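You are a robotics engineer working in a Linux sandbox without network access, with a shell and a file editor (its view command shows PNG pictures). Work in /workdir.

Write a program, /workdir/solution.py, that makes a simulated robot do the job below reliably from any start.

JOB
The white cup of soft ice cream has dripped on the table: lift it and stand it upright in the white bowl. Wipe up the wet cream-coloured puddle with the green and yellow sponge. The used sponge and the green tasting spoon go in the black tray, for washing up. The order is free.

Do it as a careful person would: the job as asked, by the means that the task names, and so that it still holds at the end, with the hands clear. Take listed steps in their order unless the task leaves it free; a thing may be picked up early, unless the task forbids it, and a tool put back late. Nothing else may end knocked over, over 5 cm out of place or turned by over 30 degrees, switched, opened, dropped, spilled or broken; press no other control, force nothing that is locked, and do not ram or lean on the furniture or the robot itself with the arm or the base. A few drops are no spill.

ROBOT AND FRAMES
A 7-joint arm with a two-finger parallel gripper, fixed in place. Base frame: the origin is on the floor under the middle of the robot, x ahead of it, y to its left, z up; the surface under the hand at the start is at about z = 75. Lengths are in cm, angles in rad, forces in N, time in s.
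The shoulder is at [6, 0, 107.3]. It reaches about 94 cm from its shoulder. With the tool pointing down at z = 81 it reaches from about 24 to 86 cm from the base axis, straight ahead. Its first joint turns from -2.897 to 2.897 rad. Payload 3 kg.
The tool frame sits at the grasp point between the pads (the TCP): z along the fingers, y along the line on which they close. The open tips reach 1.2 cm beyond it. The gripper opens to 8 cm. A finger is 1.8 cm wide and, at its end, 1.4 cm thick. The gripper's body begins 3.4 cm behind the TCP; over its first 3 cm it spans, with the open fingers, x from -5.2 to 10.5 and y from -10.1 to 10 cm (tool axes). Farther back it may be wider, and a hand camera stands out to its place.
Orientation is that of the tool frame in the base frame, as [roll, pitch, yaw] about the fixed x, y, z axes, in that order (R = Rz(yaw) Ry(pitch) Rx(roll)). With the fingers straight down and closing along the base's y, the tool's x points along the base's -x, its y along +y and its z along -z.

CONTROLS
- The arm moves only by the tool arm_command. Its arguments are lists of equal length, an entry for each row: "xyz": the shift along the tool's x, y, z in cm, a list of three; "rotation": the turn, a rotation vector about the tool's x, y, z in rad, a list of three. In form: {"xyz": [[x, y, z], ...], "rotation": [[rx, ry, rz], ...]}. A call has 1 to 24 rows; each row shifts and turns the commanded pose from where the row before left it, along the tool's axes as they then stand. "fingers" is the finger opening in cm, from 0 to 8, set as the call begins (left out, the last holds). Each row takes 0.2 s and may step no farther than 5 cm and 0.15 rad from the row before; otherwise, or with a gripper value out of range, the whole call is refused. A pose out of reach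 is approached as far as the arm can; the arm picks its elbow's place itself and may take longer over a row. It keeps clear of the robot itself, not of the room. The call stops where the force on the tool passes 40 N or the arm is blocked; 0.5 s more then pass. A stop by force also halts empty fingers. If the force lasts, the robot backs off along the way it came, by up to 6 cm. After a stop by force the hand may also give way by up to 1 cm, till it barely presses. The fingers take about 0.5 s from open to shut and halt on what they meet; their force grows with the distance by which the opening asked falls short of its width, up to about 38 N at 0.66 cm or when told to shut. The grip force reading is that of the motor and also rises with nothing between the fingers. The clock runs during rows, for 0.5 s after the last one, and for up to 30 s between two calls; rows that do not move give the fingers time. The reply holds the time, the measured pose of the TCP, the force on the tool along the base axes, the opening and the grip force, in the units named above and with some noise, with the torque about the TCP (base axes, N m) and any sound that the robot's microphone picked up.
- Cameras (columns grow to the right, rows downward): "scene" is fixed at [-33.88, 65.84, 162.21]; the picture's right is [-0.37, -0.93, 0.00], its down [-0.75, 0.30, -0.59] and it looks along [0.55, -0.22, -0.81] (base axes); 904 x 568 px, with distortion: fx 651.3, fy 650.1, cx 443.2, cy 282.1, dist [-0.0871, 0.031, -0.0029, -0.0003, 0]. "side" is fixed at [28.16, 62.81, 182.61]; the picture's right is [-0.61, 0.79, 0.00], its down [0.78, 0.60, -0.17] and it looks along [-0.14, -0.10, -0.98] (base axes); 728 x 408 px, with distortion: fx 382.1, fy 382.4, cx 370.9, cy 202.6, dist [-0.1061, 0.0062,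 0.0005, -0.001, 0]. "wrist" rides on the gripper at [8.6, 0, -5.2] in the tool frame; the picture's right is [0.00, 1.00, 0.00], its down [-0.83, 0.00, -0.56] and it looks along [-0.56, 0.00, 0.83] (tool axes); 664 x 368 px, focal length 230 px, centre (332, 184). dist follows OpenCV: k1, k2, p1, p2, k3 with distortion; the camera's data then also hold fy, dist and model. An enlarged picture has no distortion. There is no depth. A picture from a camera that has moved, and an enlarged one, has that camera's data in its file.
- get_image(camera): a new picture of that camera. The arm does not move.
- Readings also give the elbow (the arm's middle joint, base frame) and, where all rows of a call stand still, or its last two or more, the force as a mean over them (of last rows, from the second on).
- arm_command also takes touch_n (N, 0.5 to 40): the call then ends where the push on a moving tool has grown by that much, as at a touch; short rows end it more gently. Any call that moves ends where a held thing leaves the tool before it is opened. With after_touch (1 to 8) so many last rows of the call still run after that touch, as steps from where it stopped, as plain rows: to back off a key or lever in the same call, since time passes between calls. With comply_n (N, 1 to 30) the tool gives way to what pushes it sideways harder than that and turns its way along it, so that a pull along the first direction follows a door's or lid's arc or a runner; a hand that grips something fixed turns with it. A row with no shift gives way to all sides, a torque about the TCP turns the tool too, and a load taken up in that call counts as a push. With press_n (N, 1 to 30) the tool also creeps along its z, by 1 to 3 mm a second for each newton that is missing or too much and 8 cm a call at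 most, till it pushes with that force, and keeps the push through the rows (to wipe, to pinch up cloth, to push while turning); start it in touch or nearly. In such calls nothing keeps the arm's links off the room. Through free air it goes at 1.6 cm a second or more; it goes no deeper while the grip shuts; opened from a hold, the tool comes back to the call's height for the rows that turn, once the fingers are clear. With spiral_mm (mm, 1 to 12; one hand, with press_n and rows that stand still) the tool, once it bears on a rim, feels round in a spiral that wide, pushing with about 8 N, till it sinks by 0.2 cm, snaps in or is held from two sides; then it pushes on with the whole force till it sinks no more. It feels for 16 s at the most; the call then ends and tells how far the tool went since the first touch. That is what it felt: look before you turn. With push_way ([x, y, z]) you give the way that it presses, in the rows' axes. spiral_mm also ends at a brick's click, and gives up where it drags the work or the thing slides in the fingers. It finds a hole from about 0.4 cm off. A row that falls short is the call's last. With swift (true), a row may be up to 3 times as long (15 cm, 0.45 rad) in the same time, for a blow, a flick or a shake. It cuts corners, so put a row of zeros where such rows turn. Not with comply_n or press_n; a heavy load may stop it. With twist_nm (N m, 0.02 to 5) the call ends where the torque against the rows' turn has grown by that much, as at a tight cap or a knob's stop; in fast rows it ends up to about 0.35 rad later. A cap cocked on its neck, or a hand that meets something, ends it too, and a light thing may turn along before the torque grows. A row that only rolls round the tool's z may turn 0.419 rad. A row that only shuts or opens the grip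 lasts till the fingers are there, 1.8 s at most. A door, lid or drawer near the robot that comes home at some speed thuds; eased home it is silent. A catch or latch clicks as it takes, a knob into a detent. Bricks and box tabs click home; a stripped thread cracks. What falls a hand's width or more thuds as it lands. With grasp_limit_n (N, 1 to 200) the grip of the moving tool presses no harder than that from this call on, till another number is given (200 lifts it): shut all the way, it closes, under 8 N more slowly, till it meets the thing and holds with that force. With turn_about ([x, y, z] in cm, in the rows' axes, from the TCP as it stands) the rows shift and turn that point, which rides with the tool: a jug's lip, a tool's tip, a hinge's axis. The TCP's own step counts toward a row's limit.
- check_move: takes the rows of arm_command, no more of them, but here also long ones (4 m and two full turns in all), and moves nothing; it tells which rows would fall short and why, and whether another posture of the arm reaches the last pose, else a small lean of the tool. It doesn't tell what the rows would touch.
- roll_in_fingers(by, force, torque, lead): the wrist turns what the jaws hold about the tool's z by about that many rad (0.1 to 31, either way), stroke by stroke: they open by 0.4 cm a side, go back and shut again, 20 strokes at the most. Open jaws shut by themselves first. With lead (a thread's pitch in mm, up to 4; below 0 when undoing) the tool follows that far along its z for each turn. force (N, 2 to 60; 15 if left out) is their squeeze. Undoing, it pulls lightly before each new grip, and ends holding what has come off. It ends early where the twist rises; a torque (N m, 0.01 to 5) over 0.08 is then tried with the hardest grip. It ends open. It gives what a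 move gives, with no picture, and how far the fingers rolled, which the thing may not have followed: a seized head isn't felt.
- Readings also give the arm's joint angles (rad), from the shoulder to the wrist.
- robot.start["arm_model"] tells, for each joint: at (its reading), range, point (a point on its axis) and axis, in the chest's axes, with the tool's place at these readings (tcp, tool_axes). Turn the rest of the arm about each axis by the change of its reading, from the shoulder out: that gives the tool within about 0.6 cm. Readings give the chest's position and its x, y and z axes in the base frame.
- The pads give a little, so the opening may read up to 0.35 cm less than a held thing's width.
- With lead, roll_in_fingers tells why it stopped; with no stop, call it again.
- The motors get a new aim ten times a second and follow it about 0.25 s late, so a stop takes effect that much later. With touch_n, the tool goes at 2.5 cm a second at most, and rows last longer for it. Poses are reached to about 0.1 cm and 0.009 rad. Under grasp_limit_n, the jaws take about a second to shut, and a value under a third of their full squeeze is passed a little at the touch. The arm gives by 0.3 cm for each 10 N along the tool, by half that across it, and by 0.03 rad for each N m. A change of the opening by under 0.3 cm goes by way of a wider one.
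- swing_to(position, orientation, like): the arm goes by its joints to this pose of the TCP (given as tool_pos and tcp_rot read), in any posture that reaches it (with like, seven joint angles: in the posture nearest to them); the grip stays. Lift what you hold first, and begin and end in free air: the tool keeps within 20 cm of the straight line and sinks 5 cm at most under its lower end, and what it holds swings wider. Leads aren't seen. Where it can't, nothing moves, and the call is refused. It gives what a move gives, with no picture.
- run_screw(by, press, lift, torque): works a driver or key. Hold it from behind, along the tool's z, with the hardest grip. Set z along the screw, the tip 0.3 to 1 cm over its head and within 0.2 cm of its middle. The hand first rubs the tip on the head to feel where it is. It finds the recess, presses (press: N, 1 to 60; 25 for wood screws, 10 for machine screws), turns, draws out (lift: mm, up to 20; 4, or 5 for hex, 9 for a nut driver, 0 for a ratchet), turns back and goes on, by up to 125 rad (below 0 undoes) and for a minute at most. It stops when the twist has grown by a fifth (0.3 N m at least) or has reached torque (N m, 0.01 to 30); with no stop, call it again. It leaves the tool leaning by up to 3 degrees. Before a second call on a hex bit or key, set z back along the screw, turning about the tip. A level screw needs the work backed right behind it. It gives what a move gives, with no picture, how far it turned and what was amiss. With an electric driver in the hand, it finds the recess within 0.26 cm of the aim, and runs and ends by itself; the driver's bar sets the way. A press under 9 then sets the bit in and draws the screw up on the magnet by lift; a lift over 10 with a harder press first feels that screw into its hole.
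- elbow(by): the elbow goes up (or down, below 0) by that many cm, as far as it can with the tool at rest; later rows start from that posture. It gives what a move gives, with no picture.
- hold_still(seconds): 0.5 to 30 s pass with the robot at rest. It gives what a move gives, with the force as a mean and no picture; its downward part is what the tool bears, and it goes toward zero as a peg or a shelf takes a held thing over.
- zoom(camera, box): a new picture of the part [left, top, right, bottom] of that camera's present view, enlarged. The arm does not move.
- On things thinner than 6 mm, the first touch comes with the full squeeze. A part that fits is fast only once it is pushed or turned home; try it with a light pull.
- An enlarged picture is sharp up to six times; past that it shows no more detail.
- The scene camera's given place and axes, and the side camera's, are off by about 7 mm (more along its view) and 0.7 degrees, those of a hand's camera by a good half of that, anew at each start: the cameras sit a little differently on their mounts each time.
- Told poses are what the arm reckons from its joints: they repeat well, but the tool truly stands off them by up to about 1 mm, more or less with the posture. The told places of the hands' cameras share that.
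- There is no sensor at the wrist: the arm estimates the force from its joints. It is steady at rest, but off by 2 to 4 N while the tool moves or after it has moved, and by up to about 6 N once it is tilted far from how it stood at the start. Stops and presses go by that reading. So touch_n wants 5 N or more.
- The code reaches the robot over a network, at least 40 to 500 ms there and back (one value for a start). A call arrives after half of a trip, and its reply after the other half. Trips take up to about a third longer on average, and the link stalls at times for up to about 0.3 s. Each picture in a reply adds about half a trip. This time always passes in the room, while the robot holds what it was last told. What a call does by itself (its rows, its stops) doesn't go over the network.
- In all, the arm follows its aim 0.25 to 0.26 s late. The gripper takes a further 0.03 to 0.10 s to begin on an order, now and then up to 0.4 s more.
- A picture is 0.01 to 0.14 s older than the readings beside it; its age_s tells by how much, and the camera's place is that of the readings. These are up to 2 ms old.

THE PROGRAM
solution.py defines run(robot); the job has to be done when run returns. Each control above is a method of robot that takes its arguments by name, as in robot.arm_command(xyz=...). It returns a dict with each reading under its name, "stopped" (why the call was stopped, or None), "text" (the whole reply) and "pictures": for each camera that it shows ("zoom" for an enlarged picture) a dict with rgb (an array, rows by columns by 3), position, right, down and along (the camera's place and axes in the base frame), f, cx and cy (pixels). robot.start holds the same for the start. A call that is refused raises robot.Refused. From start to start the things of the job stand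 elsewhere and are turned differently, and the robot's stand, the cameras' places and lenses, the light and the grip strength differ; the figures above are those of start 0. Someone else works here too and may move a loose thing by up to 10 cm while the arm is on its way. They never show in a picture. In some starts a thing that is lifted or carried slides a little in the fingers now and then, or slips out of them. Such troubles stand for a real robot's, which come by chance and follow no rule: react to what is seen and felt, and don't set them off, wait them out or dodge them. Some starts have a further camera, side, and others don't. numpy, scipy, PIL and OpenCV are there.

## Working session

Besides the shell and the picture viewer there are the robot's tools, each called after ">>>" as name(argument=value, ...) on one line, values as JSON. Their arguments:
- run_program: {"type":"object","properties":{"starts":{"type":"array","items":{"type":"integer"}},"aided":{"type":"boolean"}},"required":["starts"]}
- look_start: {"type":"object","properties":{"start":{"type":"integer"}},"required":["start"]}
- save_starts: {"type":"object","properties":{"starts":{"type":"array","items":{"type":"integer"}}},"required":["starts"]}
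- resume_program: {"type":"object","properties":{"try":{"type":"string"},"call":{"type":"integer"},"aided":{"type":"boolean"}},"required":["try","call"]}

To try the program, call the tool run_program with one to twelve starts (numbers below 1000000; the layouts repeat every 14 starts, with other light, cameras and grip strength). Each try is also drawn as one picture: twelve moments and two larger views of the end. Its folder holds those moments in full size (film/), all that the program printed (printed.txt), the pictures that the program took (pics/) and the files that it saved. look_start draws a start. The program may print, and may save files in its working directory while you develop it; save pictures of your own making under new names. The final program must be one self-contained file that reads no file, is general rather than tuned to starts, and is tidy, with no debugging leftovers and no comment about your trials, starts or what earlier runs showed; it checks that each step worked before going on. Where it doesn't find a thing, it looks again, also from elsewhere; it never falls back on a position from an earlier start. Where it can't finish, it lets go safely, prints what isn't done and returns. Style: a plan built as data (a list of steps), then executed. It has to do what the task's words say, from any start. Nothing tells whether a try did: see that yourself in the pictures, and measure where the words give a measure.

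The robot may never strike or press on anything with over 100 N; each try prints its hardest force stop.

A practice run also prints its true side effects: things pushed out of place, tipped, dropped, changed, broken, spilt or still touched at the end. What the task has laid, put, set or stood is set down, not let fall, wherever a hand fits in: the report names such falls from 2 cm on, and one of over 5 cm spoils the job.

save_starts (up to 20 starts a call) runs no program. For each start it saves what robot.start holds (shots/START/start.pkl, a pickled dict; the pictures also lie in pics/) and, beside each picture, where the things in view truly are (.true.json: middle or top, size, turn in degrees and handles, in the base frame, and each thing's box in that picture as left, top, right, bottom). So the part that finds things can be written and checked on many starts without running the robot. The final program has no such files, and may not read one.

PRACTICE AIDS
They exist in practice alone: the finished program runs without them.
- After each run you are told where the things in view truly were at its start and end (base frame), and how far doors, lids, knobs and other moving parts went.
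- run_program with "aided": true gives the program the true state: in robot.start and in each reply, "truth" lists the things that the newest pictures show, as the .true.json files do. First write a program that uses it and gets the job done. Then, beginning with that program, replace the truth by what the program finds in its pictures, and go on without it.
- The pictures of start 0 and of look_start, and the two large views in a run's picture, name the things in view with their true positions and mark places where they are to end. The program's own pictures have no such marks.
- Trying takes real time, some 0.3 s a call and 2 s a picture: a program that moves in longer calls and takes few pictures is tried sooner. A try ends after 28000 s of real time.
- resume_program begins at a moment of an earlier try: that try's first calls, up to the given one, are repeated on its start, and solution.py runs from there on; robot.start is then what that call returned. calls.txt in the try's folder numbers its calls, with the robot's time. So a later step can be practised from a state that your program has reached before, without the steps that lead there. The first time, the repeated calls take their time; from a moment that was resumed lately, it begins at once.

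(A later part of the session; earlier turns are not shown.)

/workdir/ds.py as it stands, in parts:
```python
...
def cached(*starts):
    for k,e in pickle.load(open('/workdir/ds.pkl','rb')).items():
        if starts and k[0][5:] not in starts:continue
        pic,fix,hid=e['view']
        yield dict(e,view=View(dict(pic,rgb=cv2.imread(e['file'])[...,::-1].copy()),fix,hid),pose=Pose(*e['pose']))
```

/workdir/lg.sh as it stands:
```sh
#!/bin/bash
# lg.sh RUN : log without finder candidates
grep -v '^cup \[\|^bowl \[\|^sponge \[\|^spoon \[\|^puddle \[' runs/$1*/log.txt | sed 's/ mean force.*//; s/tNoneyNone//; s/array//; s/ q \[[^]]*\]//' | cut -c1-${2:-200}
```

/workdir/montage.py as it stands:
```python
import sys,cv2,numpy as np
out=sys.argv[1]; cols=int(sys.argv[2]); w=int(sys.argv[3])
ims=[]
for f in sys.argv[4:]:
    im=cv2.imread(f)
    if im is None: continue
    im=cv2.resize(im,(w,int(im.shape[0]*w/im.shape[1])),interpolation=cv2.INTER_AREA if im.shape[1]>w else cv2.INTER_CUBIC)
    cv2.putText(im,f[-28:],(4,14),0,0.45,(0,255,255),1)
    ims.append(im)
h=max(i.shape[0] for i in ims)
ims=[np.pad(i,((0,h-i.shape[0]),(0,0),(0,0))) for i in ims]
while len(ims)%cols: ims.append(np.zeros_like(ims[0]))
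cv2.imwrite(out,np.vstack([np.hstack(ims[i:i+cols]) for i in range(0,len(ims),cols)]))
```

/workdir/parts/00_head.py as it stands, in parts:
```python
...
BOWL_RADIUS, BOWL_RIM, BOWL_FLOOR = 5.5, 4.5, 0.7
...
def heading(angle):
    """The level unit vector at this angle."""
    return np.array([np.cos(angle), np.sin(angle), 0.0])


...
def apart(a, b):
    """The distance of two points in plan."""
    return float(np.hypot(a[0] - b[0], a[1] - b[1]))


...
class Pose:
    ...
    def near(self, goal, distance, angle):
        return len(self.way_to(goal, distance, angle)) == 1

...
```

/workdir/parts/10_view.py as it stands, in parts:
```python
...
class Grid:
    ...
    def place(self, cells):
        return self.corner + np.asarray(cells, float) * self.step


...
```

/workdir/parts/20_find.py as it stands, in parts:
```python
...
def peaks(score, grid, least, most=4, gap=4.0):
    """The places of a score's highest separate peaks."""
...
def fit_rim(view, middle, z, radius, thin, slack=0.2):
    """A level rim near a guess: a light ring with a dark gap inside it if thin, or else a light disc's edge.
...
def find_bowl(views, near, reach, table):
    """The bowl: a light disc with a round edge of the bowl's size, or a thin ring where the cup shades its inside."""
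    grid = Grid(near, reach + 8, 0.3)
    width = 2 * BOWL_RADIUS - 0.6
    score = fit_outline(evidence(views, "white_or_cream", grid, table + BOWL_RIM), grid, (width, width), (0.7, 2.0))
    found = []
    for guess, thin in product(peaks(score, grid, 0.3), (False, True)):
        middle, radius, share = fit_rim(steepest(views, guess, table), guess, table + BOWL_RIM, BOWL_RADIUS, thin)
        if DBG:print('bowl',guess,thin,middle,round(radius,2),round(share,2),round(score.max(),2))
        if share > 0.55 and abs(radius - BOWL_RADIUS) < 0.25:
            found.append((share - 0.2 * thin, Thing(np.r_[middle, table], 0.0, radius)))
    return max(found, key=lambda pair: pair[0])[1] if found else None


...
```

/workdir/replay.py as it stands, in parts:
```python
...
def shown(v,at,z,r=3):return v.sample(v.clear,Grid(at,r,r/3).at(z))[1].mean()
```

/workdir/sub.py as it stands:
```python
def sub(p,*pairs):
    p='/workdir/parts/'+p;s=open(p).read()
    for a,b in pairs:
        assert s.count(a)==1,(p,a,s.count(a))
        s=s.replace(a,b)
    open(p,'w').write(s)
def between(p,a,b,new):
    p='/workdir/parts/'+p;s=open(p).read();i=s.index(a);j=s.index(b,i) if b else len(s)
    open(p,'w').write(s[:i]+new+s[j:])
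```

>>> run_program(starts=[16,17,18,19,20,21,22,23,24,25,26,28], aided=true)

```text
start 16: the program ran to its end; ended at 230 s after 130 calls; force stops 0; side effects: none; picture: runs/013_start16/film.png
truly, at the start (base frame, cm): small white ice cream cup middle [30.3, 45.5, 80.4], turned 89.0 degrees; sundae bowl middle [45.2, 80.6, 77.3], turned 133.0 degrees; tasting spoon middle [42.4, 33.3, 75.2], turned 44.0 degrees; serving tray middle [13.2, 53.5, 75.8], turned -12.0 degrees; sponge middle [21.3, 75.1, 76.6]
truly, at the end (base frame, cm): small white ice cream cup middle [45.4, 80.7, 81.1], turned 115.0 degrees; sundae bowl middle [45.2, 80.6, 77.3], turned 133.0 degrees; tasting spoon middle [14.5, 61.0, 75.6], turned -12.0 degrees; serving tray middle [13.2, 53.5, 75.8], turned -12.0 degrees; sponge middle [13.0, 52.6, 77.0]; grey data lead middle [-14.5, 47.1, 75.2]; data lead plug middle [-11.5, 77.2, 75.3], turned 105.0 degrees; marker pen middle [-7.0, 85.0, 75.9], turned -175.0 degrees
Setback in 'stand the cup in the bowl': stopped in row 8: the held thing left the tool; the commanded pose is now the measured one
The job is done.

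start 17: the program ran to its end; ended at 199 s after 112 calls; force stops 0; side effects: none; picture: runs/013_start17/film.png
truly, at the start (base frame, cm): small white ice cream cup middle [48.1, 44.9, 80.4], turned 6.0 degrees; sundae bowl middle [48.1, 60.6, 77.3], turned 170.0 degrees; tasting spoon middle [26.1, 37.7, 75.2], turned -52.0 degrees; serving tray middle [6.8, 41.4, 75.8], turned 170.0 degrees; sponge middle [16.7, 80.2, 76.6]; grey data lead middle [-19.5, 47.1, 75.2]
truly, at the end (base frame, cm): small white ice cream cup middle [48.1, 60.6, 81.1], turned 104.0 degrees; sundae bowl middle [48.1, 60.6, 77.3], turned 170.0 degrees; tasting spoon middle [8.3, 48.9, 75.6], turned -10.0 degrees; serving tray middle [6.8, 41.4, 75.8], turned 170.0 degrees; sponge middle [6.7, 40.8, 77.0]; grey data lead middle [-19.5, 47.1, 75.2]
The job is done.

start 18: the program ran to its end; ended at 374 s after 262 calls; force stops 0; side effects: none; picture: runs/013_start18/film.png
truly, at the start (base frame, cm): small white ice cream cup middle [33.7, 49.0, 80.4], turned 79.0 degrees; sundae bowl middle [32.3, 81.7, 77.3], turned -28.0 degrees; tasting spoon middle [43.7, 51.7, 75.2], turned -54.0 degrees; serving tray middle [8.6, 53.2, 75.8], turned -91.0 degrees; sponge middle [10.5, 76.4, 76.6]; vanilla lever middle [69.5, 1.5, 111.0], turned to -0.0 degrees (shut 0.0, open 40.0); upper right head knob middle [64.3, -3.9, 103.8], turned to 0.0 degrees (shut 0.0, open 180.0); lower right head knob middle [64.3, -3.9, 94.7], turned to 0.0 degrees (shut 0.0, open 180.0); reset key middle [54.2, -7.7, 114.8], slid to -0.0 (shut 0.0, open 0.2); firm key middle [56.5, -7.7, 114.8], slid to -0.0 (shut 0.0, open 0.2); soft key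 middle [58.8, -7.7, 114.8], slid to -0.0 (shut 0.0, open 0.2)
truly, at the end (base frame, cm): small white ice cream cup middle [32.3, 81.7, 81.1], turned 110.0 degrees; sundae bowl middle [32.3, 81.7, 77.3], turned -28.0 degrees; tasting spoon middle [16.1, 52.9, 75.6], turned -91.0 degrees; serving tray middle [8.9, 53.2, 75.8], turned -91.0 degrees; sponge middle [7.7, 53.0, 77.0]; grey data lead middle [-19.5, 47.1, 75.2]; data lead plug middle [-16.4, 77.2, 75.3], turned 105.0 degrees
truly, parts that move: vanilla lever turns from 0 (shut) to 40 (open) degrees: -0 at the start, -0 to -0 on the way, -0 at the end; upper right head knob turns from 0 (shut) to 180 (open) degrees: 0 at the start, 0 to 0 on the way, 0 at the end; lower right head knob turns from 0 (shut) to 180 (open) degrees: 0 at the start, 0 to 0 on the way, 0 at the end; reset key slides from 0 (shut) to 2 (open) mm: -0 at the start, -0 to -0 on the way, -0 at the end; firm key slides from 0 (shut) to 2 (open) mm: -0 at the start, -0 to -0 on the way, -0 at the end; soft key slides from 0 (shut) to 2 (open) mm: -0 at the start, -0 to -0 on the way, -0 at the end
Setback in 'stand the cup in the bowl': the bowl is nowhere to be seen
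Setback in 'stand the cup in the bowl': the bowl is nowhere to be seen
Setback in 'stand the cup in the bowl': the bowl is nowhere to be seen
Setback in 'stand the cup in the bowl': the bowl is nowhere to be seen
Setback in 'stand the cup in the bowl': the bowl is nowhere to be seen
Setback in 'stand the cup in the bowl': the bowl is nowhere to be seen
Setback in 'stand the cup in the bowl': the bowl is nowhere to be seen
Setback in 'stand the cup in the bowl': the bowl is nowhere to be seen
Not done: stand the cup in the bowl

start 19: the program ran to its end; ended at 196 s after 111 calls; force stops 0; side effects: none; picture: runs/013_start19/film.png
truly, at the start (base frame, cm): small white ice cream cup middle [43.0, 61.9, 80.4], turned -121.0 degrees; sundae bowl middle [36.8, 82.8, 77.3], turned -143.0 degrees; tasting spoon middle [47.5, 50.1, 75.2], turned -44.0 degrees; serving tray middle [6.8, 53.3, 75.8], turned 6.0 degrees; sponge middle [10.3, 76.0, 76.6]
truly, at the end (base frame, cm): small white ice cream cup middle [36.8, 82.9, 81.1], turned -101.0 degrees; sundae bowl middle [36.8, 82.8, 77.3], turned -143.0 degrees; tasting spoon middle [6.1, 60.7, 75.6], turned 6.0 degrees; serving tray middle [6.8, 53.3, 75.8], turned 6.0 degrees; sponge middle [7.0, 52.2, 77.0]; grey data lead middle [-19.5, 47.1, 75.2]; data lead plug middle [-16.5, 77.2, 75.3], turned 105.0 degrees
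The job is done.

start 20: the program ran to its end; ended at 200 s after 111 calls; force stops 0; side effects: none; picture: runs/013_start20/film.png
truly, at the start (base frame, cm): small white ice cream cup middle [47.2, 62.5, 80.4], turned 35.0 degrees; sundae bowl middle [38.3, 82.9, 77.3], turned -55.0 degrees; tasting spoon middle [47.9, 50.1, 75.2], turned -117.0 degrees; serving tray middle [15.7, 50.3, 75.8], turned -122.0 degrees; sponge middle [5.9, 80.2, 76.6]; grey data lead middle [-14.5, 52.1, 75.2]
truly, at the end (base frame, cm): small white ice cream cup middle [38.4, 83.0, 81.1], turned 108.0 degrees; sundae bowl middle [38.3, 82.9, 77.3], turned -55.0 degrees; tasting spoon middle [9.3, 54.2, 75.6], turned -122.0 degrees; serving tray middle [15.5, 50.5, 75.8], turned -122.0 degrees; sponge middle [16.6, 49.9, 77.0]; grey data lead middle [-14.5, 52.1, 75.2]
The job is done.

start 21: the program ran to its end; ended at 230 s after 111 calls; force stops 0; side effects: none; picture: runs/013_start21/film.png
truly, at the start (base frame, cm): small white ice cream cup middle [47.5, 58.1, 80.4], turned -91.0 degrees; sundae bowl middle [30.8, 76.9, 77.3], turned 8.0 degrees; tasting spoon middle [46.1, 46.0, 75.2], turned -123.0 degrees; serving tray middle [10.4, 39.5, 75.8], turned 179.0 degrees; sponge middle [6.2, 75.5, 76.6]; grey data lead middle [-19.5, 47.1, 75.2]; data lead plug middle [-16.4, 77.2, 75.3], turned 105.0 degrees; data lead plug middle [-35.1, 74.4, 75.3], turned 130.0 degrees
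truly, at the end (base frame, cm): small white ice cream cup middle [30.7, 76.8, 81.1], turned -73.0 degrees; sundae bowl middle [30.8, 76.9, 77.3], turned 8.0 degrees; tasting spoon middle [10.7, 46.9, 75.6], turned 178.0 degrees; serving tray middle [10.4, 39.5, 75.8], turned 179.0 degrees; sponge middle [10.5, 38.3, 77.0]; grey data lead middle [-19.5, 47.1, 75.2]
The job is done.

start 22: the program ran to its end; ended at 211 s after 132 calls; force stops 0; side effects: none; picture: runs/013_start22/film.png
truly, at the start (base frame, cm): small white ice cream cup middle [41.7, 64.4, 80.4], turned -180.0 degrees; sundae bowl middle [37.1, 75.4, 77.3], turned -90.0 degrees; tasting spoon middle [44.8, 47.5, 75.2], turned -63.0 degrees; serving tray middle [18.7, 38.7, 75.8], turned -65.0 degrees; sponge middle [21.3, 79.3, 76.6]; grey data lead middle [-19.5, 47.1, 75.2]
truly, at the end (base frame, cm): small white ice cream cup middle [37.1, 75.3, 81.1], turned -164.0 degrees; sundae bowl middle [37.1, 75.4, 77.3], turned -89.0 degrees; tasting spoon middle [25.6, 41.8, 75.6], turned -65.0 degrees; serving tray middle [18.7, 38.7, 75.8], turned -65.0 degrees; sponge middle [17.8, 38.5, 77.0]; grey data lead middle [-19.5, 47.1, 75.2]
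Setback in 'stand the cup in the bowl': the cup slipped out
The job is done.

start 23: the program ran to its end; ended at 197 s after 113 calls; force stops 0; side effects: none; picture: runs/013_start23/film.png
truly, at the start (base frame, cm): small white ice cream cup middle [42.7, 64.4, 80.4], turned 175.0 degrees; sundae bowl middle [22.6, 78.1, 77.3], turned 95.0 degrees; tasting spoon middle [42.8, 48.3, 75.2], turned -35.0 degrees; serving tray middle [11.7, 35.1, 75.8], turned 55.0 degrees; sponge middle [6.2, 82.0, 76.6]
truly, at the end (base frame, cm): small white ice cream cup middle [22.9, 78.1, 81.1], turned -157.0 degrees; sundae bowl middle [22.6, 78.1, 77.3], turned 95.0 degrees; tasting spoon middle [5.8, 39.2, 75.6], turned 55.0 degrees; serving tray middle [12.1, 34.9, 75.8], turned 54.0 degrees; sponge middle [12.8, 34.1, 77.0]; grey data lead middle [-19.5, 47.1, 75.2]
The job is done.

start 24: the program ran to its end; ended at 198 s after 110 calls; force stops 0; side effects: none; picture: runs/013_start24/film.png
truly, at the start (base frame, cm): small white ice cream cup middle [29.3, 47.0, 80.4], turned 106.0 degrees; sundae bowl middle [47.0, 59.5, 77.3], turned 7.0 degrees; tasting spoon middle [29.0, 36.9, 75.2], turned -38.0 degrees; serving tray middle [12.0, 51.9, 75.8], turned -170.0 degrees; sponge middle [5.5, 76.5, 76.6]; grey data lead middle [-19.5, 47.1, 75.2]
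truly, at the end (base frame, cm): small white ice cream cup middle [47.2, 59.6, 81.1], turned 108.0 degrees; sundae bowl middle [47.0, 59.5, 77.3], turned 7.0 degrees; tasting spoon middle [10.9, 59.4, 75.6], turned 9.0 degrees; serving tray middle [12.0, 51.9, 75.8], turned -170.0 degrees; sponge middle [11.9, 51.1, 77.0]; grey data lead middle [-19.5, 47.1, 75.2]; data lead plug middle [-16.5, 77.2, 75.3], turned 105.0 degrees
The job is done.

start 25: the program ran to its end; ended at 224 s after 111 calls; force stops 0; side effects: none; picture: runs/013_start25/film.png
truly, at the start (base frame, cm): small white ice cream cup middle [31.3, 47.4, 80.4], turned 84.0 degrees; sundae bowl middle [33.9, 80.0, 77.3], turned -27.0 degrees; tasting spoon middle [43.7, 52.3, 75.2], turned -80.0 degrees; serving tray middle [7.4, 54.9, 75.8], turned 171.0 degrees; sponge middle [5.4, 77.5, 76.6]
truly, at the end (base frame, cm): small white ice cream cup middle [33.9, 80.1, 81.1], turned 113.0 degrees; sundae bowl middle [33.9, 80.0, 77.3], turned -27.0 degrees; tasting spoon middle [8.8, 62.5, 75.6], turned -9.0 degrees; serving tray middle [7.4, 55.1, 75.8], turned 171.0 degrees; sponge middle [7.3, 54.2, 77.0]; grey data lead middle [-24.5, 47.1, 75.2]; data lead plug middle [-21.5, 77.2, 75.3], turned 105.0 degrees
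The job is done.

start 26: the program ran to its end; ended at 209 s after 111 calls; force stops 0; side effects: none; picture: runs/013_start26/film.png
truly, at the start (base frame, cm): small white ice cream cup middle [43.7, 49.4, 80.4], turned -60.0 degrees; sundae bowl middle [48.7, 64.9, 77.3], turned -3.0 degrees; tasting spoon middle [30.0, 51.4, 75.2], turned 165.0 degrees; serving tray middle [6.9, 47.6, 75.8], turned -175.0 degrees; sponge middle [13.3, 78.3, 76.6]; grey data lead middle [-19.5, 47.1, 75.2]
truly, at the end (base frame, cm): small white ice cream cup middle [48.8, 65.0, 81.1], turned -86.0 degrees; sundae bowl middle [48.7, 64.9, 77.3], turned -3.0 degrees; tasting spoon middle [6.3, 54.9, 75.6], turned -175.0 degrees; serving tray middle [6.9, 47.4, 75.8], turned -175.0 degrees; sponge middle [6.9, 46.3, 77.0]; grey data lead middle [-19.5, 47.1, 75.2]
The job is done.

start 28: the program ran to its end; ended at 235 s after 112 calls; force stops 0; side effects: none; picture: runs/013_start28/film.png
truly, at the start (base frame, cm): small white ice cream cup middle [28.4, 47.3, 80.4], turned -133.0 degrees; sundae bowl middle [31.1, 80.0, 77.3], turned -39.0 degrees; tasting spoon middle [46.1, 52.3, 75.2], turned 113.0 degrees; serving tray middle [9.7, 33.8, 75.8], turned -177.0 degrees; sponge middle [4.5, 75.6, 76.6]
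truly, at the end (base frame, cm): small white ice cream cup middle [31.2, 80.0, 81.1], turned -115.0 degrees; sundae bowl middle [31.1, 80.0, 77.3], turned -39.0 degrees; tasting spoon middle [9.6, 41.7, 75.6], turned -177.0 degrees; serving tray middle [9.7, 33.8, 75.8], turned -177.0 degrees; sponge middle [10.0, 33.2, 77.0]; grey data lead middle [-19.5, 47.1, 75.2]
The job is done.
```

```bash
cd /workdir; grep -n '^bowl\|FOUND bowl\|=====\|SETBACK\|CAL' runs/013_start18/log.txt | cut -c1-150 | head -70; cat ds.py; cat mkds.py; cat t_any.py
```

```text
1:===== look the table over None
7:bowl [32.68 81.75] False [32.44 81.68] 5.51 1.0 0.95
8:bowl [32.68 81.75] True [32.47 81.71] 5.2 0.43 0.95
9:bowl [32.38 67.35] False [32.27 68.42] 5.41 0.31 0.95
10:bowl [32.38 67.35] True [31.51 67.26] 5.21 0.29 0.95
11:bowl [-40.52  76.65] False [-41.09  76.68] 5.47 0.31 0.95
12:bowl [-40.52  76.65] True [-41.1   77.38] 5.49 0.0 0.95
13:bowl [-40.22  87.75] False [-40.73  87.74] 5.32 0.24 0.95
14:bowl [-40.22  87.75] True [-41.04  88.45] 5.59 0.11 0.95
15:FOUND bowl 1 (array([32.44, 81.68, 75.  ]), 0, 5.51) 
28:CAL [-0.00189, 0.00083, 0.00026, -0.34157, 0.33148, -0.40517] 75.00372860849059 578
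34:bowl [32.16 81.8 ] False [32.2 81.8] 5.55 1.0 0.87
35:bowl [32.16 81.8 ] True [32.24 81.87] 5.27 0.79 0.87
36:bowl [34.56 47.9 ] False [35.42 48.27] 5.16 0.42 0.87
37:bowl [34.56 47.9 ] True [35.48 46.85] 5.47 0.13 0.87
38:bowl [30.36 62.  ] False [30.74 61.2 ] 5.7 0.22 0.87
39:bowl [30.36 62.  ] True [29.29 61.62] 5.71 0.0 0.87
40:bowl [ 9.06 11.3 ] False [ 8.35 10.88] 5.39 0.21 0.87
41:bowl [ 9.06 11.3 ] True [ 8.01 10.62] 5.57 0.0 0.87
42:FOUND bowl 5 (array([32.2, 81.8, 75. ]), 0, 5.55) err -0.10 +0.10
52:===== stand the cup in the bowl None
54:bowl [32.2 81.5] False [32.16 81.76] 5.52 1.0 0.91
55:bowl [32.2 81.5] True [32.19 81.8 ] 5.27 0.53 0.91
56:bowl [34.9 84.5] False [33.65 83.7 ] 5.64 0.23 0.91
57:bowl [34.9 84.5] True [35.48 83.82] 5.37 0.0 0.91
58:FOUND bowl 1 (array([32.16, 81.76, 75.  ]), 0, 5.52) err -0.14 +0.06
91:bowl [32.66 81.96] False [32.25 81.8 ] 5.49 1.0 0.87
92:bowl [32.66 81.96] True [32.26 81.82] 5.27 0.86 0.87
93:FOUND bowl 1 (array([32.25, 81.8 , 75.  ]), 0, 5.49) err -0.05 +0.10
107:bowl [33.86 82.83] False [33.53 83.6 ] 5.71 0.38 0.55
108:bowl [33.86 82.83] True [33.13 83.32] 5.77 0.2 0.55
109:bowl [30.56 80.73] False [31.07 81.52] 5.37 0.28 0.55
110:bowl [30.56 80.73] True [30.66 81.77] 5.58 0.27 0.55
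111:FOUND bowl 1 None 
113:bowl [33.96 82.96] False [33.63 83.59] 5.68 0.32 0.55
114:bowl [33.96 82.96] True [33.91 81.87] 5.62 0.27 0.55
115:bowl [30.66 80.86] False [30.4  81.15] 5.39 0.18 0.55
116:bowl [30.66 80.86] True [30.89 81.73] 5.36 0.37 0.55
117:FOUND bowl 1 None 
118:bowl [32.16 79.1 ] False [33.35 79.39] 5.17 0.48 0.66
119:bowl [32.16 79.1 ] True [32.77 78.04] 5.5 0.14 0.66
120:bowl [31.56 66.8 ] False [32.35 65.91] 5.45 0.31 0.66
121:bowl [31.56 66.8 ] True [31.24 67.33] 5.35 0.28 0.66
122:bowl [14.16 58.7 ] False [13.46 59.12] 5.84 0.36 0.66
123:bowl [14.16 58.7 ] True [13.76 59.25] 5.49 0.0 0.66
124:bowl [10.56 68.3 ] False [11.3  68.59] 5.2 0.27 0.66
125:bowl [10.56 68.3 ] True [11.04 67.84] 5.54 0.0 0.66
126:FOUND bowl 1 None 
127:bowl [ 4.86 50.  ] False [ 3.81 50.33] 5.29 0.11 0.43
128:bowl [ 4.86 50.  ] True [ 3.9  50.23] 5.16 0.0 0.43
129:bowl [ 8.76 62.6 ] False [ 9.29 63.05] 5.74 0.28 0.43
130:bowl [ 8.76 62.6 ] True [ 9.96 62.92] 5.84 0.0 0.43
131:bowl [ 4.56 46.1 ] False [ 5.26 44.95] 5.17 0.13 0.43
132:bowl [ 4.56 46.1 ] True [ 5.81 45.05] 5.39 0.0 0.43
133:bowl [30.66 62.6 ] False [30.93 62.16] 5.73 0.12 0.43
134:bowl [30.66 62.6 ] True [30.83 62.16] 5.5 0.03 0.43
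135:FOUND bowl 1 None 
137:bowl [34.56 83.3 ] False [34.27 82.66] 5.23 0.34 0.56
138:bowl [34.56 83.3 ] True [34.73 83.37] 5.71 0.19 0.56
139:bowl [28.56 63.5 ] False [28.01 64.41] 5.25 0.26 0.56
140:bowl [28.56 63.5 ] True [28.4  64.02] 5.57 0.1 0.56
141:bowl [31.26 85.4 ] False [31.34 85.81] 5.57 0.23 0.56
142:bowl [31.26 85.4 ] True [31.99 85.35] 5.59 0.11 0.56
143:bowl [32.46 63.8 ] False [33.11 64.5 ] 5.19 0.23 0.56
144:bowl [32.46 63.8 ] True [32.27 63.84] 5.49 0.08 0.56
145:FOUND bowl 1 None 
147:bowl [33.96 82.7 ] False [33.87 83.86] 5.7 0.3 0.52
148:bowl [33.96 82.7 ] True [33.55 83.48] 5.7 0.19 0.52
149:bowl [30.36 64.1 ] False [31.   63.52] 5.43 0.31 0.52
150:bowl [30.36 64.1 ] True [30.75 65.  ] 5.3 0.27 0.52
"""Cache of replayed views"""
from replay import *
def views(*runs):
    for r in runs:
        for e in load(r):
            e['run']=r;e['n']=int(e['file'][-13:-10]);yield e
def pick(run,*ns):return [e for e in views(run) if e['n'] in ns]
def tile(ims,cols,out):
    ims=[np.clip(i,0,255).astype(np.uint8) for i in ims];ims=[cv2.cvtColor(i,cv2.COLOR_GRAY2BGR) if i.ndim==2 else i for i in ims]
    while len(ims)%cols:ims.append(ims[0]*0)
    cv2.imwrite(out,np.vstack([np.hstack(ims[i:i+cols]) for i in range(0,len(ims),cols)]))
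def cached(*starts):
    for k,e in pickle.load(open('/workdir/ds.pkl','rb')).items():
        if starts and k[0][5:] not in starts:continue
        pic,fix,hid=e['view']
        yield dict(e,view=View(dict(pic,rgb=cv2.imread(e['file'])[...,::-1].copy()),fix,hid),pose=Pose(*e['pose']))
"""mkds.py runs... : add distinct views to the cache ds.pkl"""
from ds import *
D=pickle.load(open('ds.pkl','rb')) if os.path.exists('ds.pkl') else {}
for e in views(*sys.argv[1:]):
    v=e['view'];key=(e['run'].split('_')[1],tuple(np.round(v.place/2)),round(e['pose'].yaw*3),e['held'],tuple(tuple(np.round(e['T'][k][0]/2)) for k in sorted(e['T'])))
    if key not in D:D[key]=dict(e,view=({k:x for k,x in v.picture.items() if k!='rgb'},v.fix,v.hidden),pose=(e['pose'].at,e['pose'].axes))
pickle.dump(D,open('ds.pkl','wb'));print(len(D))
from ds import *
import replay
name=sys.argv[1];seen=set();res=[];bad=[]
Z={'cup':7,'bowl':4.5,'spoon':.3,'sponge':3,'tray':1.5}[name];R={'cup':3,'bowl':4.5,'spoon':3,'sponge':3.5,'tray':8}[name]
for e in cached(*sys.argv[2:]):
    if name not in e['T'] or e['held']==name:continue
    c,y=e['T'][name];v=e['view']
    key=(e['run'],tuple(np.round(v.place/2)),round(e['pose'].yaw*3),e['held'],tuple(np.round(c)),tuple(np.round(e['T']['cup'][0])) if name=='bowl' else 0)
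    if key in seen:continue
    seen.add(key)
    s=shown(v,c,75+Z,R)
    if s<.6 or apart(c,v.place)>22:continue
    lv=75.
    if name=='cup':
        if c[2]<80:continue
        lv+=.7*(c[2]>80.8)
    if name in('spoon','sponge') and apart(c,e['T']['tray'][0])<10:lv+=.4
    out=[];replay.DBG=True;replay.print=lambda *a:out.append(' '.join(map(str,a[1:])))
    t=FINDERS[name]([v],np.r_[c[:2]+[.5,-.4],lv],14,lv)
    err=t and apart(t.at,c);res.append(err)
    if not t or err>.45 or os.environ.get("ALL"):
        bad.append(e['file']);print(e['run'],e['n'],e['held'],round(s,2),'h',round(v.place[2]-75),'d',round(apart(c,v.place)),'cupin' if apart(e['T']['cup'][0],e['T']['bowl'][0])<2 else '',c[:2],out[:int(os.environ.get("N",2))],t and (t.at[:2]-c[:2]))
ok=np.array([r for r in res if r is not None]);print(len(res),len(ok),np.percentile(ok,[50,90,100]))
os.system('python3 montage.py v/a.png 4 420 '+' '.join(bad[::max(1,len(bad)//16+1)][:16]))
```

```bash
cd /workdir && ls runs/013_start18/pics | grep png | sed -n 12,34p | tr '\n' ' '; cat replay.py; F=$(ls runs/013_start18/pics/*wrist.png | sed -n 12,17p); python3 montage.py v/m.png 3 560 $F
```

```text
023_wrist.png 025_wrist.png 027_wrist.png 032_zoom.png 035_wrist.png 046_wrist.png 048_wrist.png 049_scene.png 050_side.png 052_wrist.png 055_wrist.png 057_wrist.png 060_wrist.png 062_wrist.png 063_zoom.png 067_wrist.png 069_wrist.png 070_scene.png 071_side.png 073_wrist.png 076_wrist.png 078_wrist.png 080_wrist.png """Rebuild the wrist views of a dev run with the truth at that time."""
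import glob,re,json,ast,os,pickle,sys,time
exec(''.join(open('/workdir/parts/'+f).read() for f in ('00_head.py','10_view.py','20_find.py','30_arm.py','40_job.py')));DBG=False
np.set_printoptions(precision=2,suppress=True,linewidth=190)
def load(run):
    d=glob.glob(f'/workdir/runs/{run}')[0];L=open(d+'/log.txt').read().split('\n')
    m=[l for l in L if l.startswith('CAL')][0];fix=np.array([float(x) for x in re.findall(r'-?[\d.]+(?:e-?\d+)?',m[:m.index(']')])])
    ev=[];T={}
    for l in L:
        m=re.match(r'\s*([\d.]+) \[.*? o ([\d.]+) ([\d.]+)',l)
        if not m:continue
        for n,c,y in re.findall(r' (cup|bowl|spoon|tray|sponge)(\[[^\]]*\])t[^y]*y(None|-?[\d.]+)',l):T={**T,n:(np.array(ast.literal_eval(c)),None if y=='None' else float(y))}
        ev.append((float(m[1]),float(m[2]),float(m[3]),T))
    calls=[l.split() for l in open(d+'/calls.txt') if l[0].isdigit()]
    pics=sorted(f for f in glob.glob(d+'/pics/*.png') if '/000_' not in f);shots=[c for c in calls if c[3] in('get_image','zoom')]
    first={}
    for e in ev:first={**e[3],**first}
    for p,c in zip(pics,shots):
        if 'wrist' not in p:continue
        t=float(c[1]);e=([x for x in ev if x[0]<=t+.01] or ev[:1])[-1]
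        j=json.load(open(p[:-3]+'json'));pic={k:(np.array(v) if isinstance(v,list) else v) for k,v in j.items()};pic['rgb']=cv2.imread(p)[...,::-1].copy()
        v=View(pic);cam=np.array([[0,1,0],[-.829,0,-.559],[-.559,0,.829]]).T;R=v.axes@Rotation.from_matrix(cam).as_matrix().T;pose=Pose(v.place-R@CAMERA,R)
        hid=[pose.outward(c*[1.2,1,1]+[0,0,.2]) for c in fingers(e[1])];T={**first,**e[3]};held=None
        if e[2]>3:
            held=min(BODIES,key=lambda n:np.linalg.norm(T[n][0]-pose.at))
            drop={'cup':6.6,'spoon':1.2,'sponge':2.6}[held];hid.append(Pose.upright(np.r_[T[held][0][:2],pose.at[2]-drop],pose.yaw).outward(BODIES[held]))
        yield dict(t=t,file=p,view=View(pic,fix,hid),T=T,held=held,pose=pose,opening=e[1])
def shown(v,at,z,r=3):return v.sample(v.clear,Grid(at,r,r/3).at(z))[1].mean()
```

View /workdir/v/m.png

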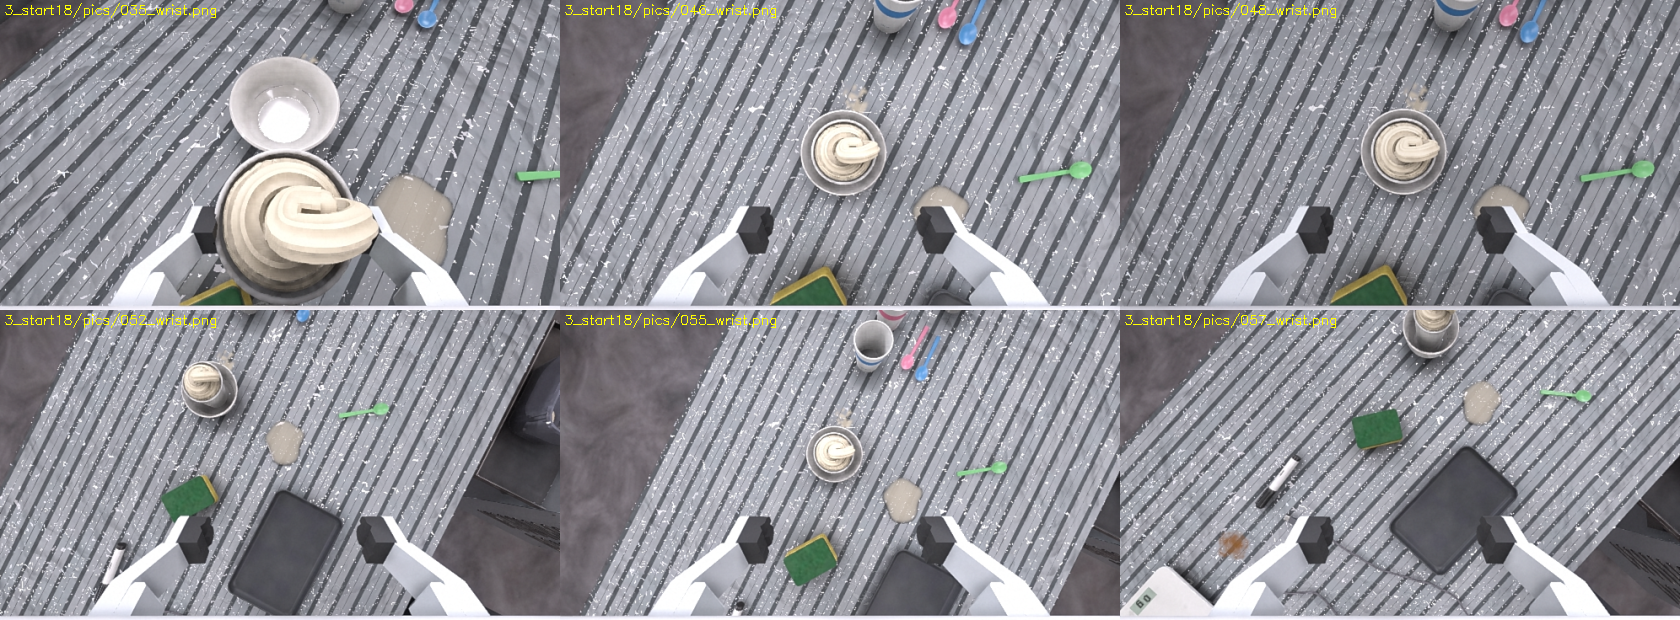

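```bash
cd /workdir && cat > e1.py <<'EOF'
from sub import *
sub('20_find.py',
("for guess, thin in product(peaks(score, grid, 0.3), (False, True)):","for guess, thin in product([near[:2], *peaks(score, grid, 0.3)], (False, True)):"))
EOF
python3 e1.py && ./build.sh && time python3 mkds.py $(cd runs; ls -d 013_*) && time python3 t_any.py bowl 2>&1 | cut -c1-230 | tail -40
```

```text
596
Traceback (most recent call last):
  File "/workdir/montage.py", line 10, in <module>
    h=max(i.shape[0] for i in ims)
ValueError: max() iterable argument is empty
123 123 [0.19 0.29 0.43]
real	0m6.289s
user	0m4.837s
sys	0m0.335s

real	0m17.099s
user	0m15.812s
sys	0m0.905s
```

```bash
cd /workdir && for r in runs/013_*; do echo $r $(grep -h '^CAL' $r/log.txt | cut -d']' -f2 | cut -c1-7,19-) "| film" $(grep -h '^film' $r/log.txt | cut -c6-) "| none:" $(grep -h 'FOUND.*None' $r/log.txt | awk '{print $2}' | sort | uniq -c | tr -s ' \n' ' '); grep -B4 "'fingers': 6.1" $r/log.txt | grep -v '^cup\|^FOUND\|^--' | sed 's/ q \[[^]]*\]//' | cut -c1-100; done
```

```text
runs/013_start16 74.989 610 | film 1.0 [0.26 0.86 1.12] 1.0 [0.19 0.8 1.13] | none: 3 bowl 2 cup 1 spoon 2 tray
 34.8 [29.87, 45.37, 81.82] F [1.2, 4.5, 0.0] o 8.01 0.1 {'touch_n': 5} 
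 36.9 [29.86, 45.39, 81.82] F [1.1, 5.1, -0.9] o 6.64 10.0 {'fingers': 6.1, 'grasp_limit_n': 12}  cu
 60.5 [29.84, 45.53, 81.91] F [0.7, 4.4, 0.6] o 7.98 0.1 {'touch_n': 5} 
 62.6 [29.83, 45.56, 81.86] F [0.6, 3.9, -1.7] o 6.61 10.7 {'fingers': 6.1, 'grasp_limit_n': 12}  cu
runs/013_start17 75.007 595 | film 1.0 [0.29 0.73 0.95] 1.0 [0.18 0.73 1.37] | none: 1 bowl 1 cup 1 spoon
 31.7 [48.1, 45.53, 82.85] F [0.7, 4.1, 1.1] o 7.99 0.1  
 34.3 [48.11, 45.55, 81.82] F [0.6, 2.2, 2.0] o 7.99 0.1 {'touch_n': 5} 
 36.3 [48.11, 45.55, 81.82] F [0.6, 2.5, 1.7] o 6.49 11.0 {'fingers': 6.1, 'grasp_limit_n': 12}  mea
runs/013_start18 75.003 578 | film 1.0 [0.16 0.84 1.34] 1.0 [0.32 1.09 2.33] 1.0 [0.31 1.08 2.12] | none: 77 bowl 1 cup 1 tray
 35.9 [33.02, 48.96, 81.89] F [-1.2, -0.1, 0.8] o 7.99 0.1 {'touch_n': 5} 
 38.2 [33.02, 48.96, 81.9] F [-1.2, -0.1, 0.5] o 6.62 9.5 {'fingers': 6.1, 'grasp_limit_n': 12}  mea
runs/013_start19 75.001 608 | film 1.0 [0.16 0.77 1.34] 1.0 [0.35 1.06 1.88] | none: 1 bowl 1 cup 1 spoon
 30.6 [42.49, 61.68, 82.77] F [-0.1, 0.9, 2.1] o 8.01 0.1  
 33.2 [42.49, 61.67, 81.76] F [1.0, 1.0, 1.5] o 8.01 0.1 {'touch_n': 5} 
 35.3 [42.48, 61.68, 81.76] F [1.0, 1.4, 0.8] o 6.65 10.4 {'fingers': 6.1, 'grasp_limit_n': 12}  cup
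runs/013_start20 74.980 625 | film 1.0 [0.27 1.02 1.51] 1.0 [0.17 0.87 1.52] | none: 1 bowl 1 cup 1 spoon 1 tray
 32.9 [46.81, 62.8, 82.88] F [0.9, 2.7, 1.6] o 8.0 0.1  
 35.6 [46.73, 62.8, 81.62] F [0.8, 2.5, 1.2] o 8.0 0.1 {'touch_n': 5} 
 37.7 [46.74, 62.8, 81.65] F [0.5, 2.9, 0.8] o 6.62 11.2 {'fingers': 6.1, 'grasp_limit_n': 12}  cup[
runs/013_start21 75.002 609 | film 1.0 [0.09 0.77 1.1 ] 1.0 [0.27 0.88 1.32] | none: 2 bowl 1 cup
 36.0 [47.0, 57.89, 82.79] F [0.4, -2.1, 1.3] o 7.99 0.0  
 39.1 [46.94, 57.84, 81.77] F [-0.8, -1.2, -0.3] o 7.99 0.0 {'touch_n': 5} 
 41.5 [46.94, 57.86, 81.76] F [-0.8, -0.8, -0.1] o 6.64 10.0 {'fingers': 6.1, 'grasp_limit_n': 12}  
runs/013_start22 74.987 621 | film 1.0 [0.09 0.69 1.04] 1.0 [0.22 0.82 1.2 ] | none: 2 bowl 2 sponge
 29.1 [41.2, 64.36, 82.82] F [-2.4, 0.0, -1.9] o 8.01 0.2  
 31.6 [41.18, 64.43, 81.71] F [-1.9, -0.3, -1.8] o 8.01 0.0 {'touch_n': 5} 
 33.7 [41.19, 64.4, 81.71] F [-1.9, -0.4, -1.9] o 6.62 10.9 {'fingers': 6.1, 'grasp_limit_n': 12}  c
 50.7 [40.82, 65.1, 82.8] F [-1.6, -0.1, -0.6] o 7.96 0.2  
 53.2 [40.75, 65.08, 81.79] F [-0.6, 1.1, -1.5] o 7.96 0.0 {'touch_n': 5} 
 55.3 [40.76, 65.07, 81.79] F [-0.9, 0.9, -1.7] o 6.62 10.4 {'fingers': 6.1, 'grasp_limit_n': 12}  m
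runs/013_start23 74.987 647 | film 1.0 [0.17 0.79 1.11] 1.0 [0.2 0.84 1.08] | none: 3 bowl 1 cup
 28.8 [42.08, 64.15, 82.79] F [0.6, -2.0, 0.6] o 7.99 0.1  
 31.3 [42.05, 64.11, 81.78] F [0.6, -2.0, 0.2] o 7.99 0.1 {'touch_n': 5} 
 33.5 [42.04, 64.12, 81.8] F [-1.0, -3.4, 2.8] o 6.62 11.2 {'fingers': 6.1, 'grasp_limit_n': 12}  cu
runs/013_start24 74.991585 | film 1.0 [0.22 0.83 1.45] 1.0 [0.18 0.77 1.56] | none: 1 bowl 1 cup 1 sponge 1 spoon 1 tray
 35.2 [28.76, 47.08, 81.87] F [-1.2, -2.1, 0.3] o 7.99 0.1 {'touch_n': 5} 
 37.3 [28.77, 47.07, 81.88] F [-0.8, -1.3, 1.1] o 6.64 11.5 {'fingers': 6.1, 'grasp_limit_n': 12}  c
runs/013_start25 75.009 653 | film 1.0 [0.25 0.93 1.28] 1.0 [0.27 0.94 1.34] | none: 1 tray
 35.2 [30.92, 47.36, 82.83] F [-0.5, 0.7, -0.5] o 8.0 0.0   spoon[43.7, 52.3, 75.2]t0y-80.0 spoon[55
 38.3 [30.93, 47.35, 81.73] F [-0.3, 1.7, -0.9] o 8.0 0.1 {'touch_n': 5}  spoon[43.7, 52.3, 75.2]t0y
 40.5 [30.92, 47.34, 81.75] F [-0.6, 1.4, -1.3] o 6.58 10.5 {'fingers': 6.1, 'grasp_limit_n': 12}  s
runs/013_start26 75.000 631 | film 1.0 [0.34 0.85 1.21] 1.0 [0.28 0.87 1.15] | none: 2 bowl 2 cup 1 spoon 1 tray
 36.2 [43.3, 48.89, 81.87] F [1.2, 0.5, 1.6] o 8.01 0.1 {'touch_n': 5} 
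 39.7 [43.28, 48.91, 81.92] F [1.9, 2.1, 5.5] o 6.66 9.6 {'fingers': 6.1, 'grasp_limit_n': 12}  cup[
runs/013_start28 74.996 631 | film 1.0 [0.11 0.66 1. ] 1.0 [0.18 0.68 1.04] | none: 1 bowl 1 cup
 40.3 [28.02, 47.3, 81.71] F [-3.5, -0.1, 0.3] o 8.01 0.1 {'touch_n': 5} 
 42.9 [28.03, 47.29, 81.74] F [-4.1, -0.8, 0.1] o 6.66 9.7 {'fingers': 6.1, 'grasp_limit_n': 12}  cu
```

```bash
cd /workdir && cat > t_fp.py <<'EOF'
from ds import *
import replay
rng=np.random.default_rng(0);sh=[];n=0
for e in list(cached())[::2]:
    v=e['view']
    if 'bowl' not in e['T']:continue
    c=e['T']['bowl'][0]
    for k in range(3):
        p=[e['T']['cup'][0][:2],v.place[:2]+rng.uniform(-10,10,2),c[:2]+rng.uniform(4,10)*heading(rng.uniform(0,7))[:2]][k]
        if apart(p,c)<3.5 or shown(v,p,79.5,5)<.5:continue
        for thin in(False,True):
            m,r,s=fit_rim(v,p,79.5,BOWL_RADIUS,thin);n+=1
            if abs(r-5.5)<.25:
                sh.append(s)
                if s>.5:print(e['run'],e['n'],k,thin,e['held'],round(s,2),round(r,2),round(apart(m,c),1),round(v.place[2]-75))
print(n,np.percentile(sh,[50,90,99,100]))
EOF
time python3 t_fp.py; ./lg.sh 013_start22 190 | sed -n 28,62p; ./lg.sh 013_start16 250 | grep -B3 -A6 "left the tool" | head -14
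```

```text
011_start3 18 0 False None 0.51 5.41 17.1 29
868 [0.1  0.22 0.38 0.51]
FOUND cup 1 (([41.72, 64.53, 74.99]), 10, 3.55) err +0.02 +0.13
FOUND bowl 1 (([37.05, 75.65, 74.99]), 0, 5.57) err -0.05 +0.25
FOUND spoon 1 (([44.77, 47.49, 74.99]), -63, 0.0) err -0.03 -0.01
FOUND sponge 1 None 
 26.7 [41.23, 64.47, 91.77] F [-2.6, -1.1, -1.9] o 8.01 0.0 swing 
FOUND cup 1 (([41.67, 64.5 , 74.99]), 10, 3.54) err -0.03 +0.10
 28.0 [41.16, 64.38, 85.78] F [-2.6, -0.2, -0.4] o 8.01 0.1 {'fingers': 8.0} 
FOUND cup 1 (([41.67, 64.53, 74.99]), 10, 3.58) err -0.03 +0.13
 29.1 [41.2, 64.36, 82.82] F [-2.4, 0.0, -1.9] o 8.01 0.2  
FOUND cup 1 (([41.64, 64.52, 74.99]), 10, 3.52) err -0.06 +0.12
 31.6 [41.18, 64.43, 81.71] F [-1.9, -0.3, -1.8] o 8.01 0.0 {'touch_n': 5} 
 33.7 [41.19, 64.4, 81.71] F [-1.9, -0.4, -1.9] o 6.62 10.9 {'fingers': 6.1, 'grasp_limit_n': 12}  cup[41.7, 64.5, 80.4]t0y-179.0
 35.9 [41.2, 64.41, 86.4] F [-2.7, -0.8, -4.9] o 6.6 11.6   cup[41.7, 64.5, 85.1]t0y-179.0
 37.5 [41.28, 64.39, 87.97] F [-2.3, -0.6, -1.8] o 6.27 0.1   cup[41.3, 65.1, 80.4]t0y-179.0
SETBACK the cup slipped out
 38.3 [41.28, 64.39, 87.97] F [-2.2, -0.4, -1.9] o 6.05 0.0  
 39.9 [41.28, 64.39, 87.97] F [-2.1, -0.3, -1.8] o 7.96 0.0 {'fingers': 8.0, 'grasp_limit_n': 200} 
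 41.6 [39.73, 64.09, 97.21] F [-2.0, -0.2, -3.4] o 7.96 0.1  
 42.9 [37.75, 63.42, 94.88] F [-2.0, 0.2, -0.7] o 7.96 0.1 swing 
FOUND cup 1 (([41.28, 65.24, 74.99]), 15, 3.53) err -0.02 +0.14
FOUND bowl 1 (([37.04, 75.64, 74.99]), 0, 5.55) err -0.06 +0.24
 44.5 [33.12, 74.14, 94.87] F [0.5, -2.1, -2.3] o 7.96 0.1 swing 
FOUND bowl 1 (([37.09, 75.54, 74.99]), 0, 5.55) err -0.01 +0.14
 46.1 [37.26, 64.11, 94.86] F [-2.7, 0.6, -2.5] o 7.96 0.1 swing 
FOUND cup 1 (([41.33, 65.27, 74.99]), 10, 3.54) err +0.03 +0.17
FOUND cup 1 (([41.33, 65.27, 74.99]), 10, 3.54) err +0.03 +0.17
FOUND bowl 1 (([37.09, 75.63, 74.99]), 0, 5.55) err -0.01 +0.23
FOUND spoon 1 (([44.82, 47.47, 74.99]), -63, 0.0) err +0.02 -0.03
FOUND sponge 1 None 
 47.9 [40.85, 65.22, 91.82] F [-2.5, -0.3, -1.8] o 7.96 0.0 swing 
FOUND cup 1 (([41.26, 65.23, 74.99]), 10, 3.55) err -0.04 +0.13
 49.4 [40.82, 65.14, 85.72] F [-2.4, -1.2, -2.2] o 7.96 0.0 {'fingers': 8.0} 
FOUND cup 1 (([41.29, 65.27, 74.99]), 10, 3.58) err -0.01 +0.17
 50.7 [40.82, 65.1, 82.8] F [-1.6, -0.1, -0.6] o 7.96 0.2  
FOUND cup 1 (([41.25, 65.24, 74.99]), 10, 3.52) err -0.05 +0.14
FOUND cup 1 (([30.4 , 45.43, 74.99]), 280, 3.57) err +0.10 -0.07
 34.8 [29.87, 45.37, 81.82] F [1.2, 4.5, 0.0] o 8.01 0.1 {'touch_n': 5} 
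 36.9 [29.86, 45.39, 81.82] F [1.1, 5.1, -0.9] o 6.64 10.0 {'fingers': 6.1, 'grasp_limit_n': 12}  cup[30.3, 45.4, 80.4]t0y89.0
 39.0 [29.92, 45.32, 85.57] F [0.8, 3.7, 0.4] o 6.16 0.1   cup[30.3, 45.7, 80.4]t0y92.0 stopped in row 8: the held thing left the tool; the commanded pose is now the measured one
SETBACK stopped in row 8: the held thing left the tool; the commanded pose is now the measured one
 40.5 [29.89, 45.33, 85.52] F [0.1, 3.7, -0.3] o 6.16 0.0  
 42.1 [29.89, 45.33, 85.52] F [0.1, 4.1, 0.2] o 7.98 0.1 {'fingers': 8.0, 'grasp_limit_n': 200} 
 43.9 [28.39, 44.99, 94.82] F [0.1, 4.1, -0.4] o 7.98 0.1  
 45.2 [26.37, 44.32, 94.86] F [1.7, 2.5, -0.4] o 7.98 0.1 swing 
FOUND cup 1 (([30.39, 45.64, 74.99]), 285, 3.54) err +0.09 -0.06
FOUND bowl 1 None 
real	0m18.305s
user	0m16.907s
sys	0m1.391s
```

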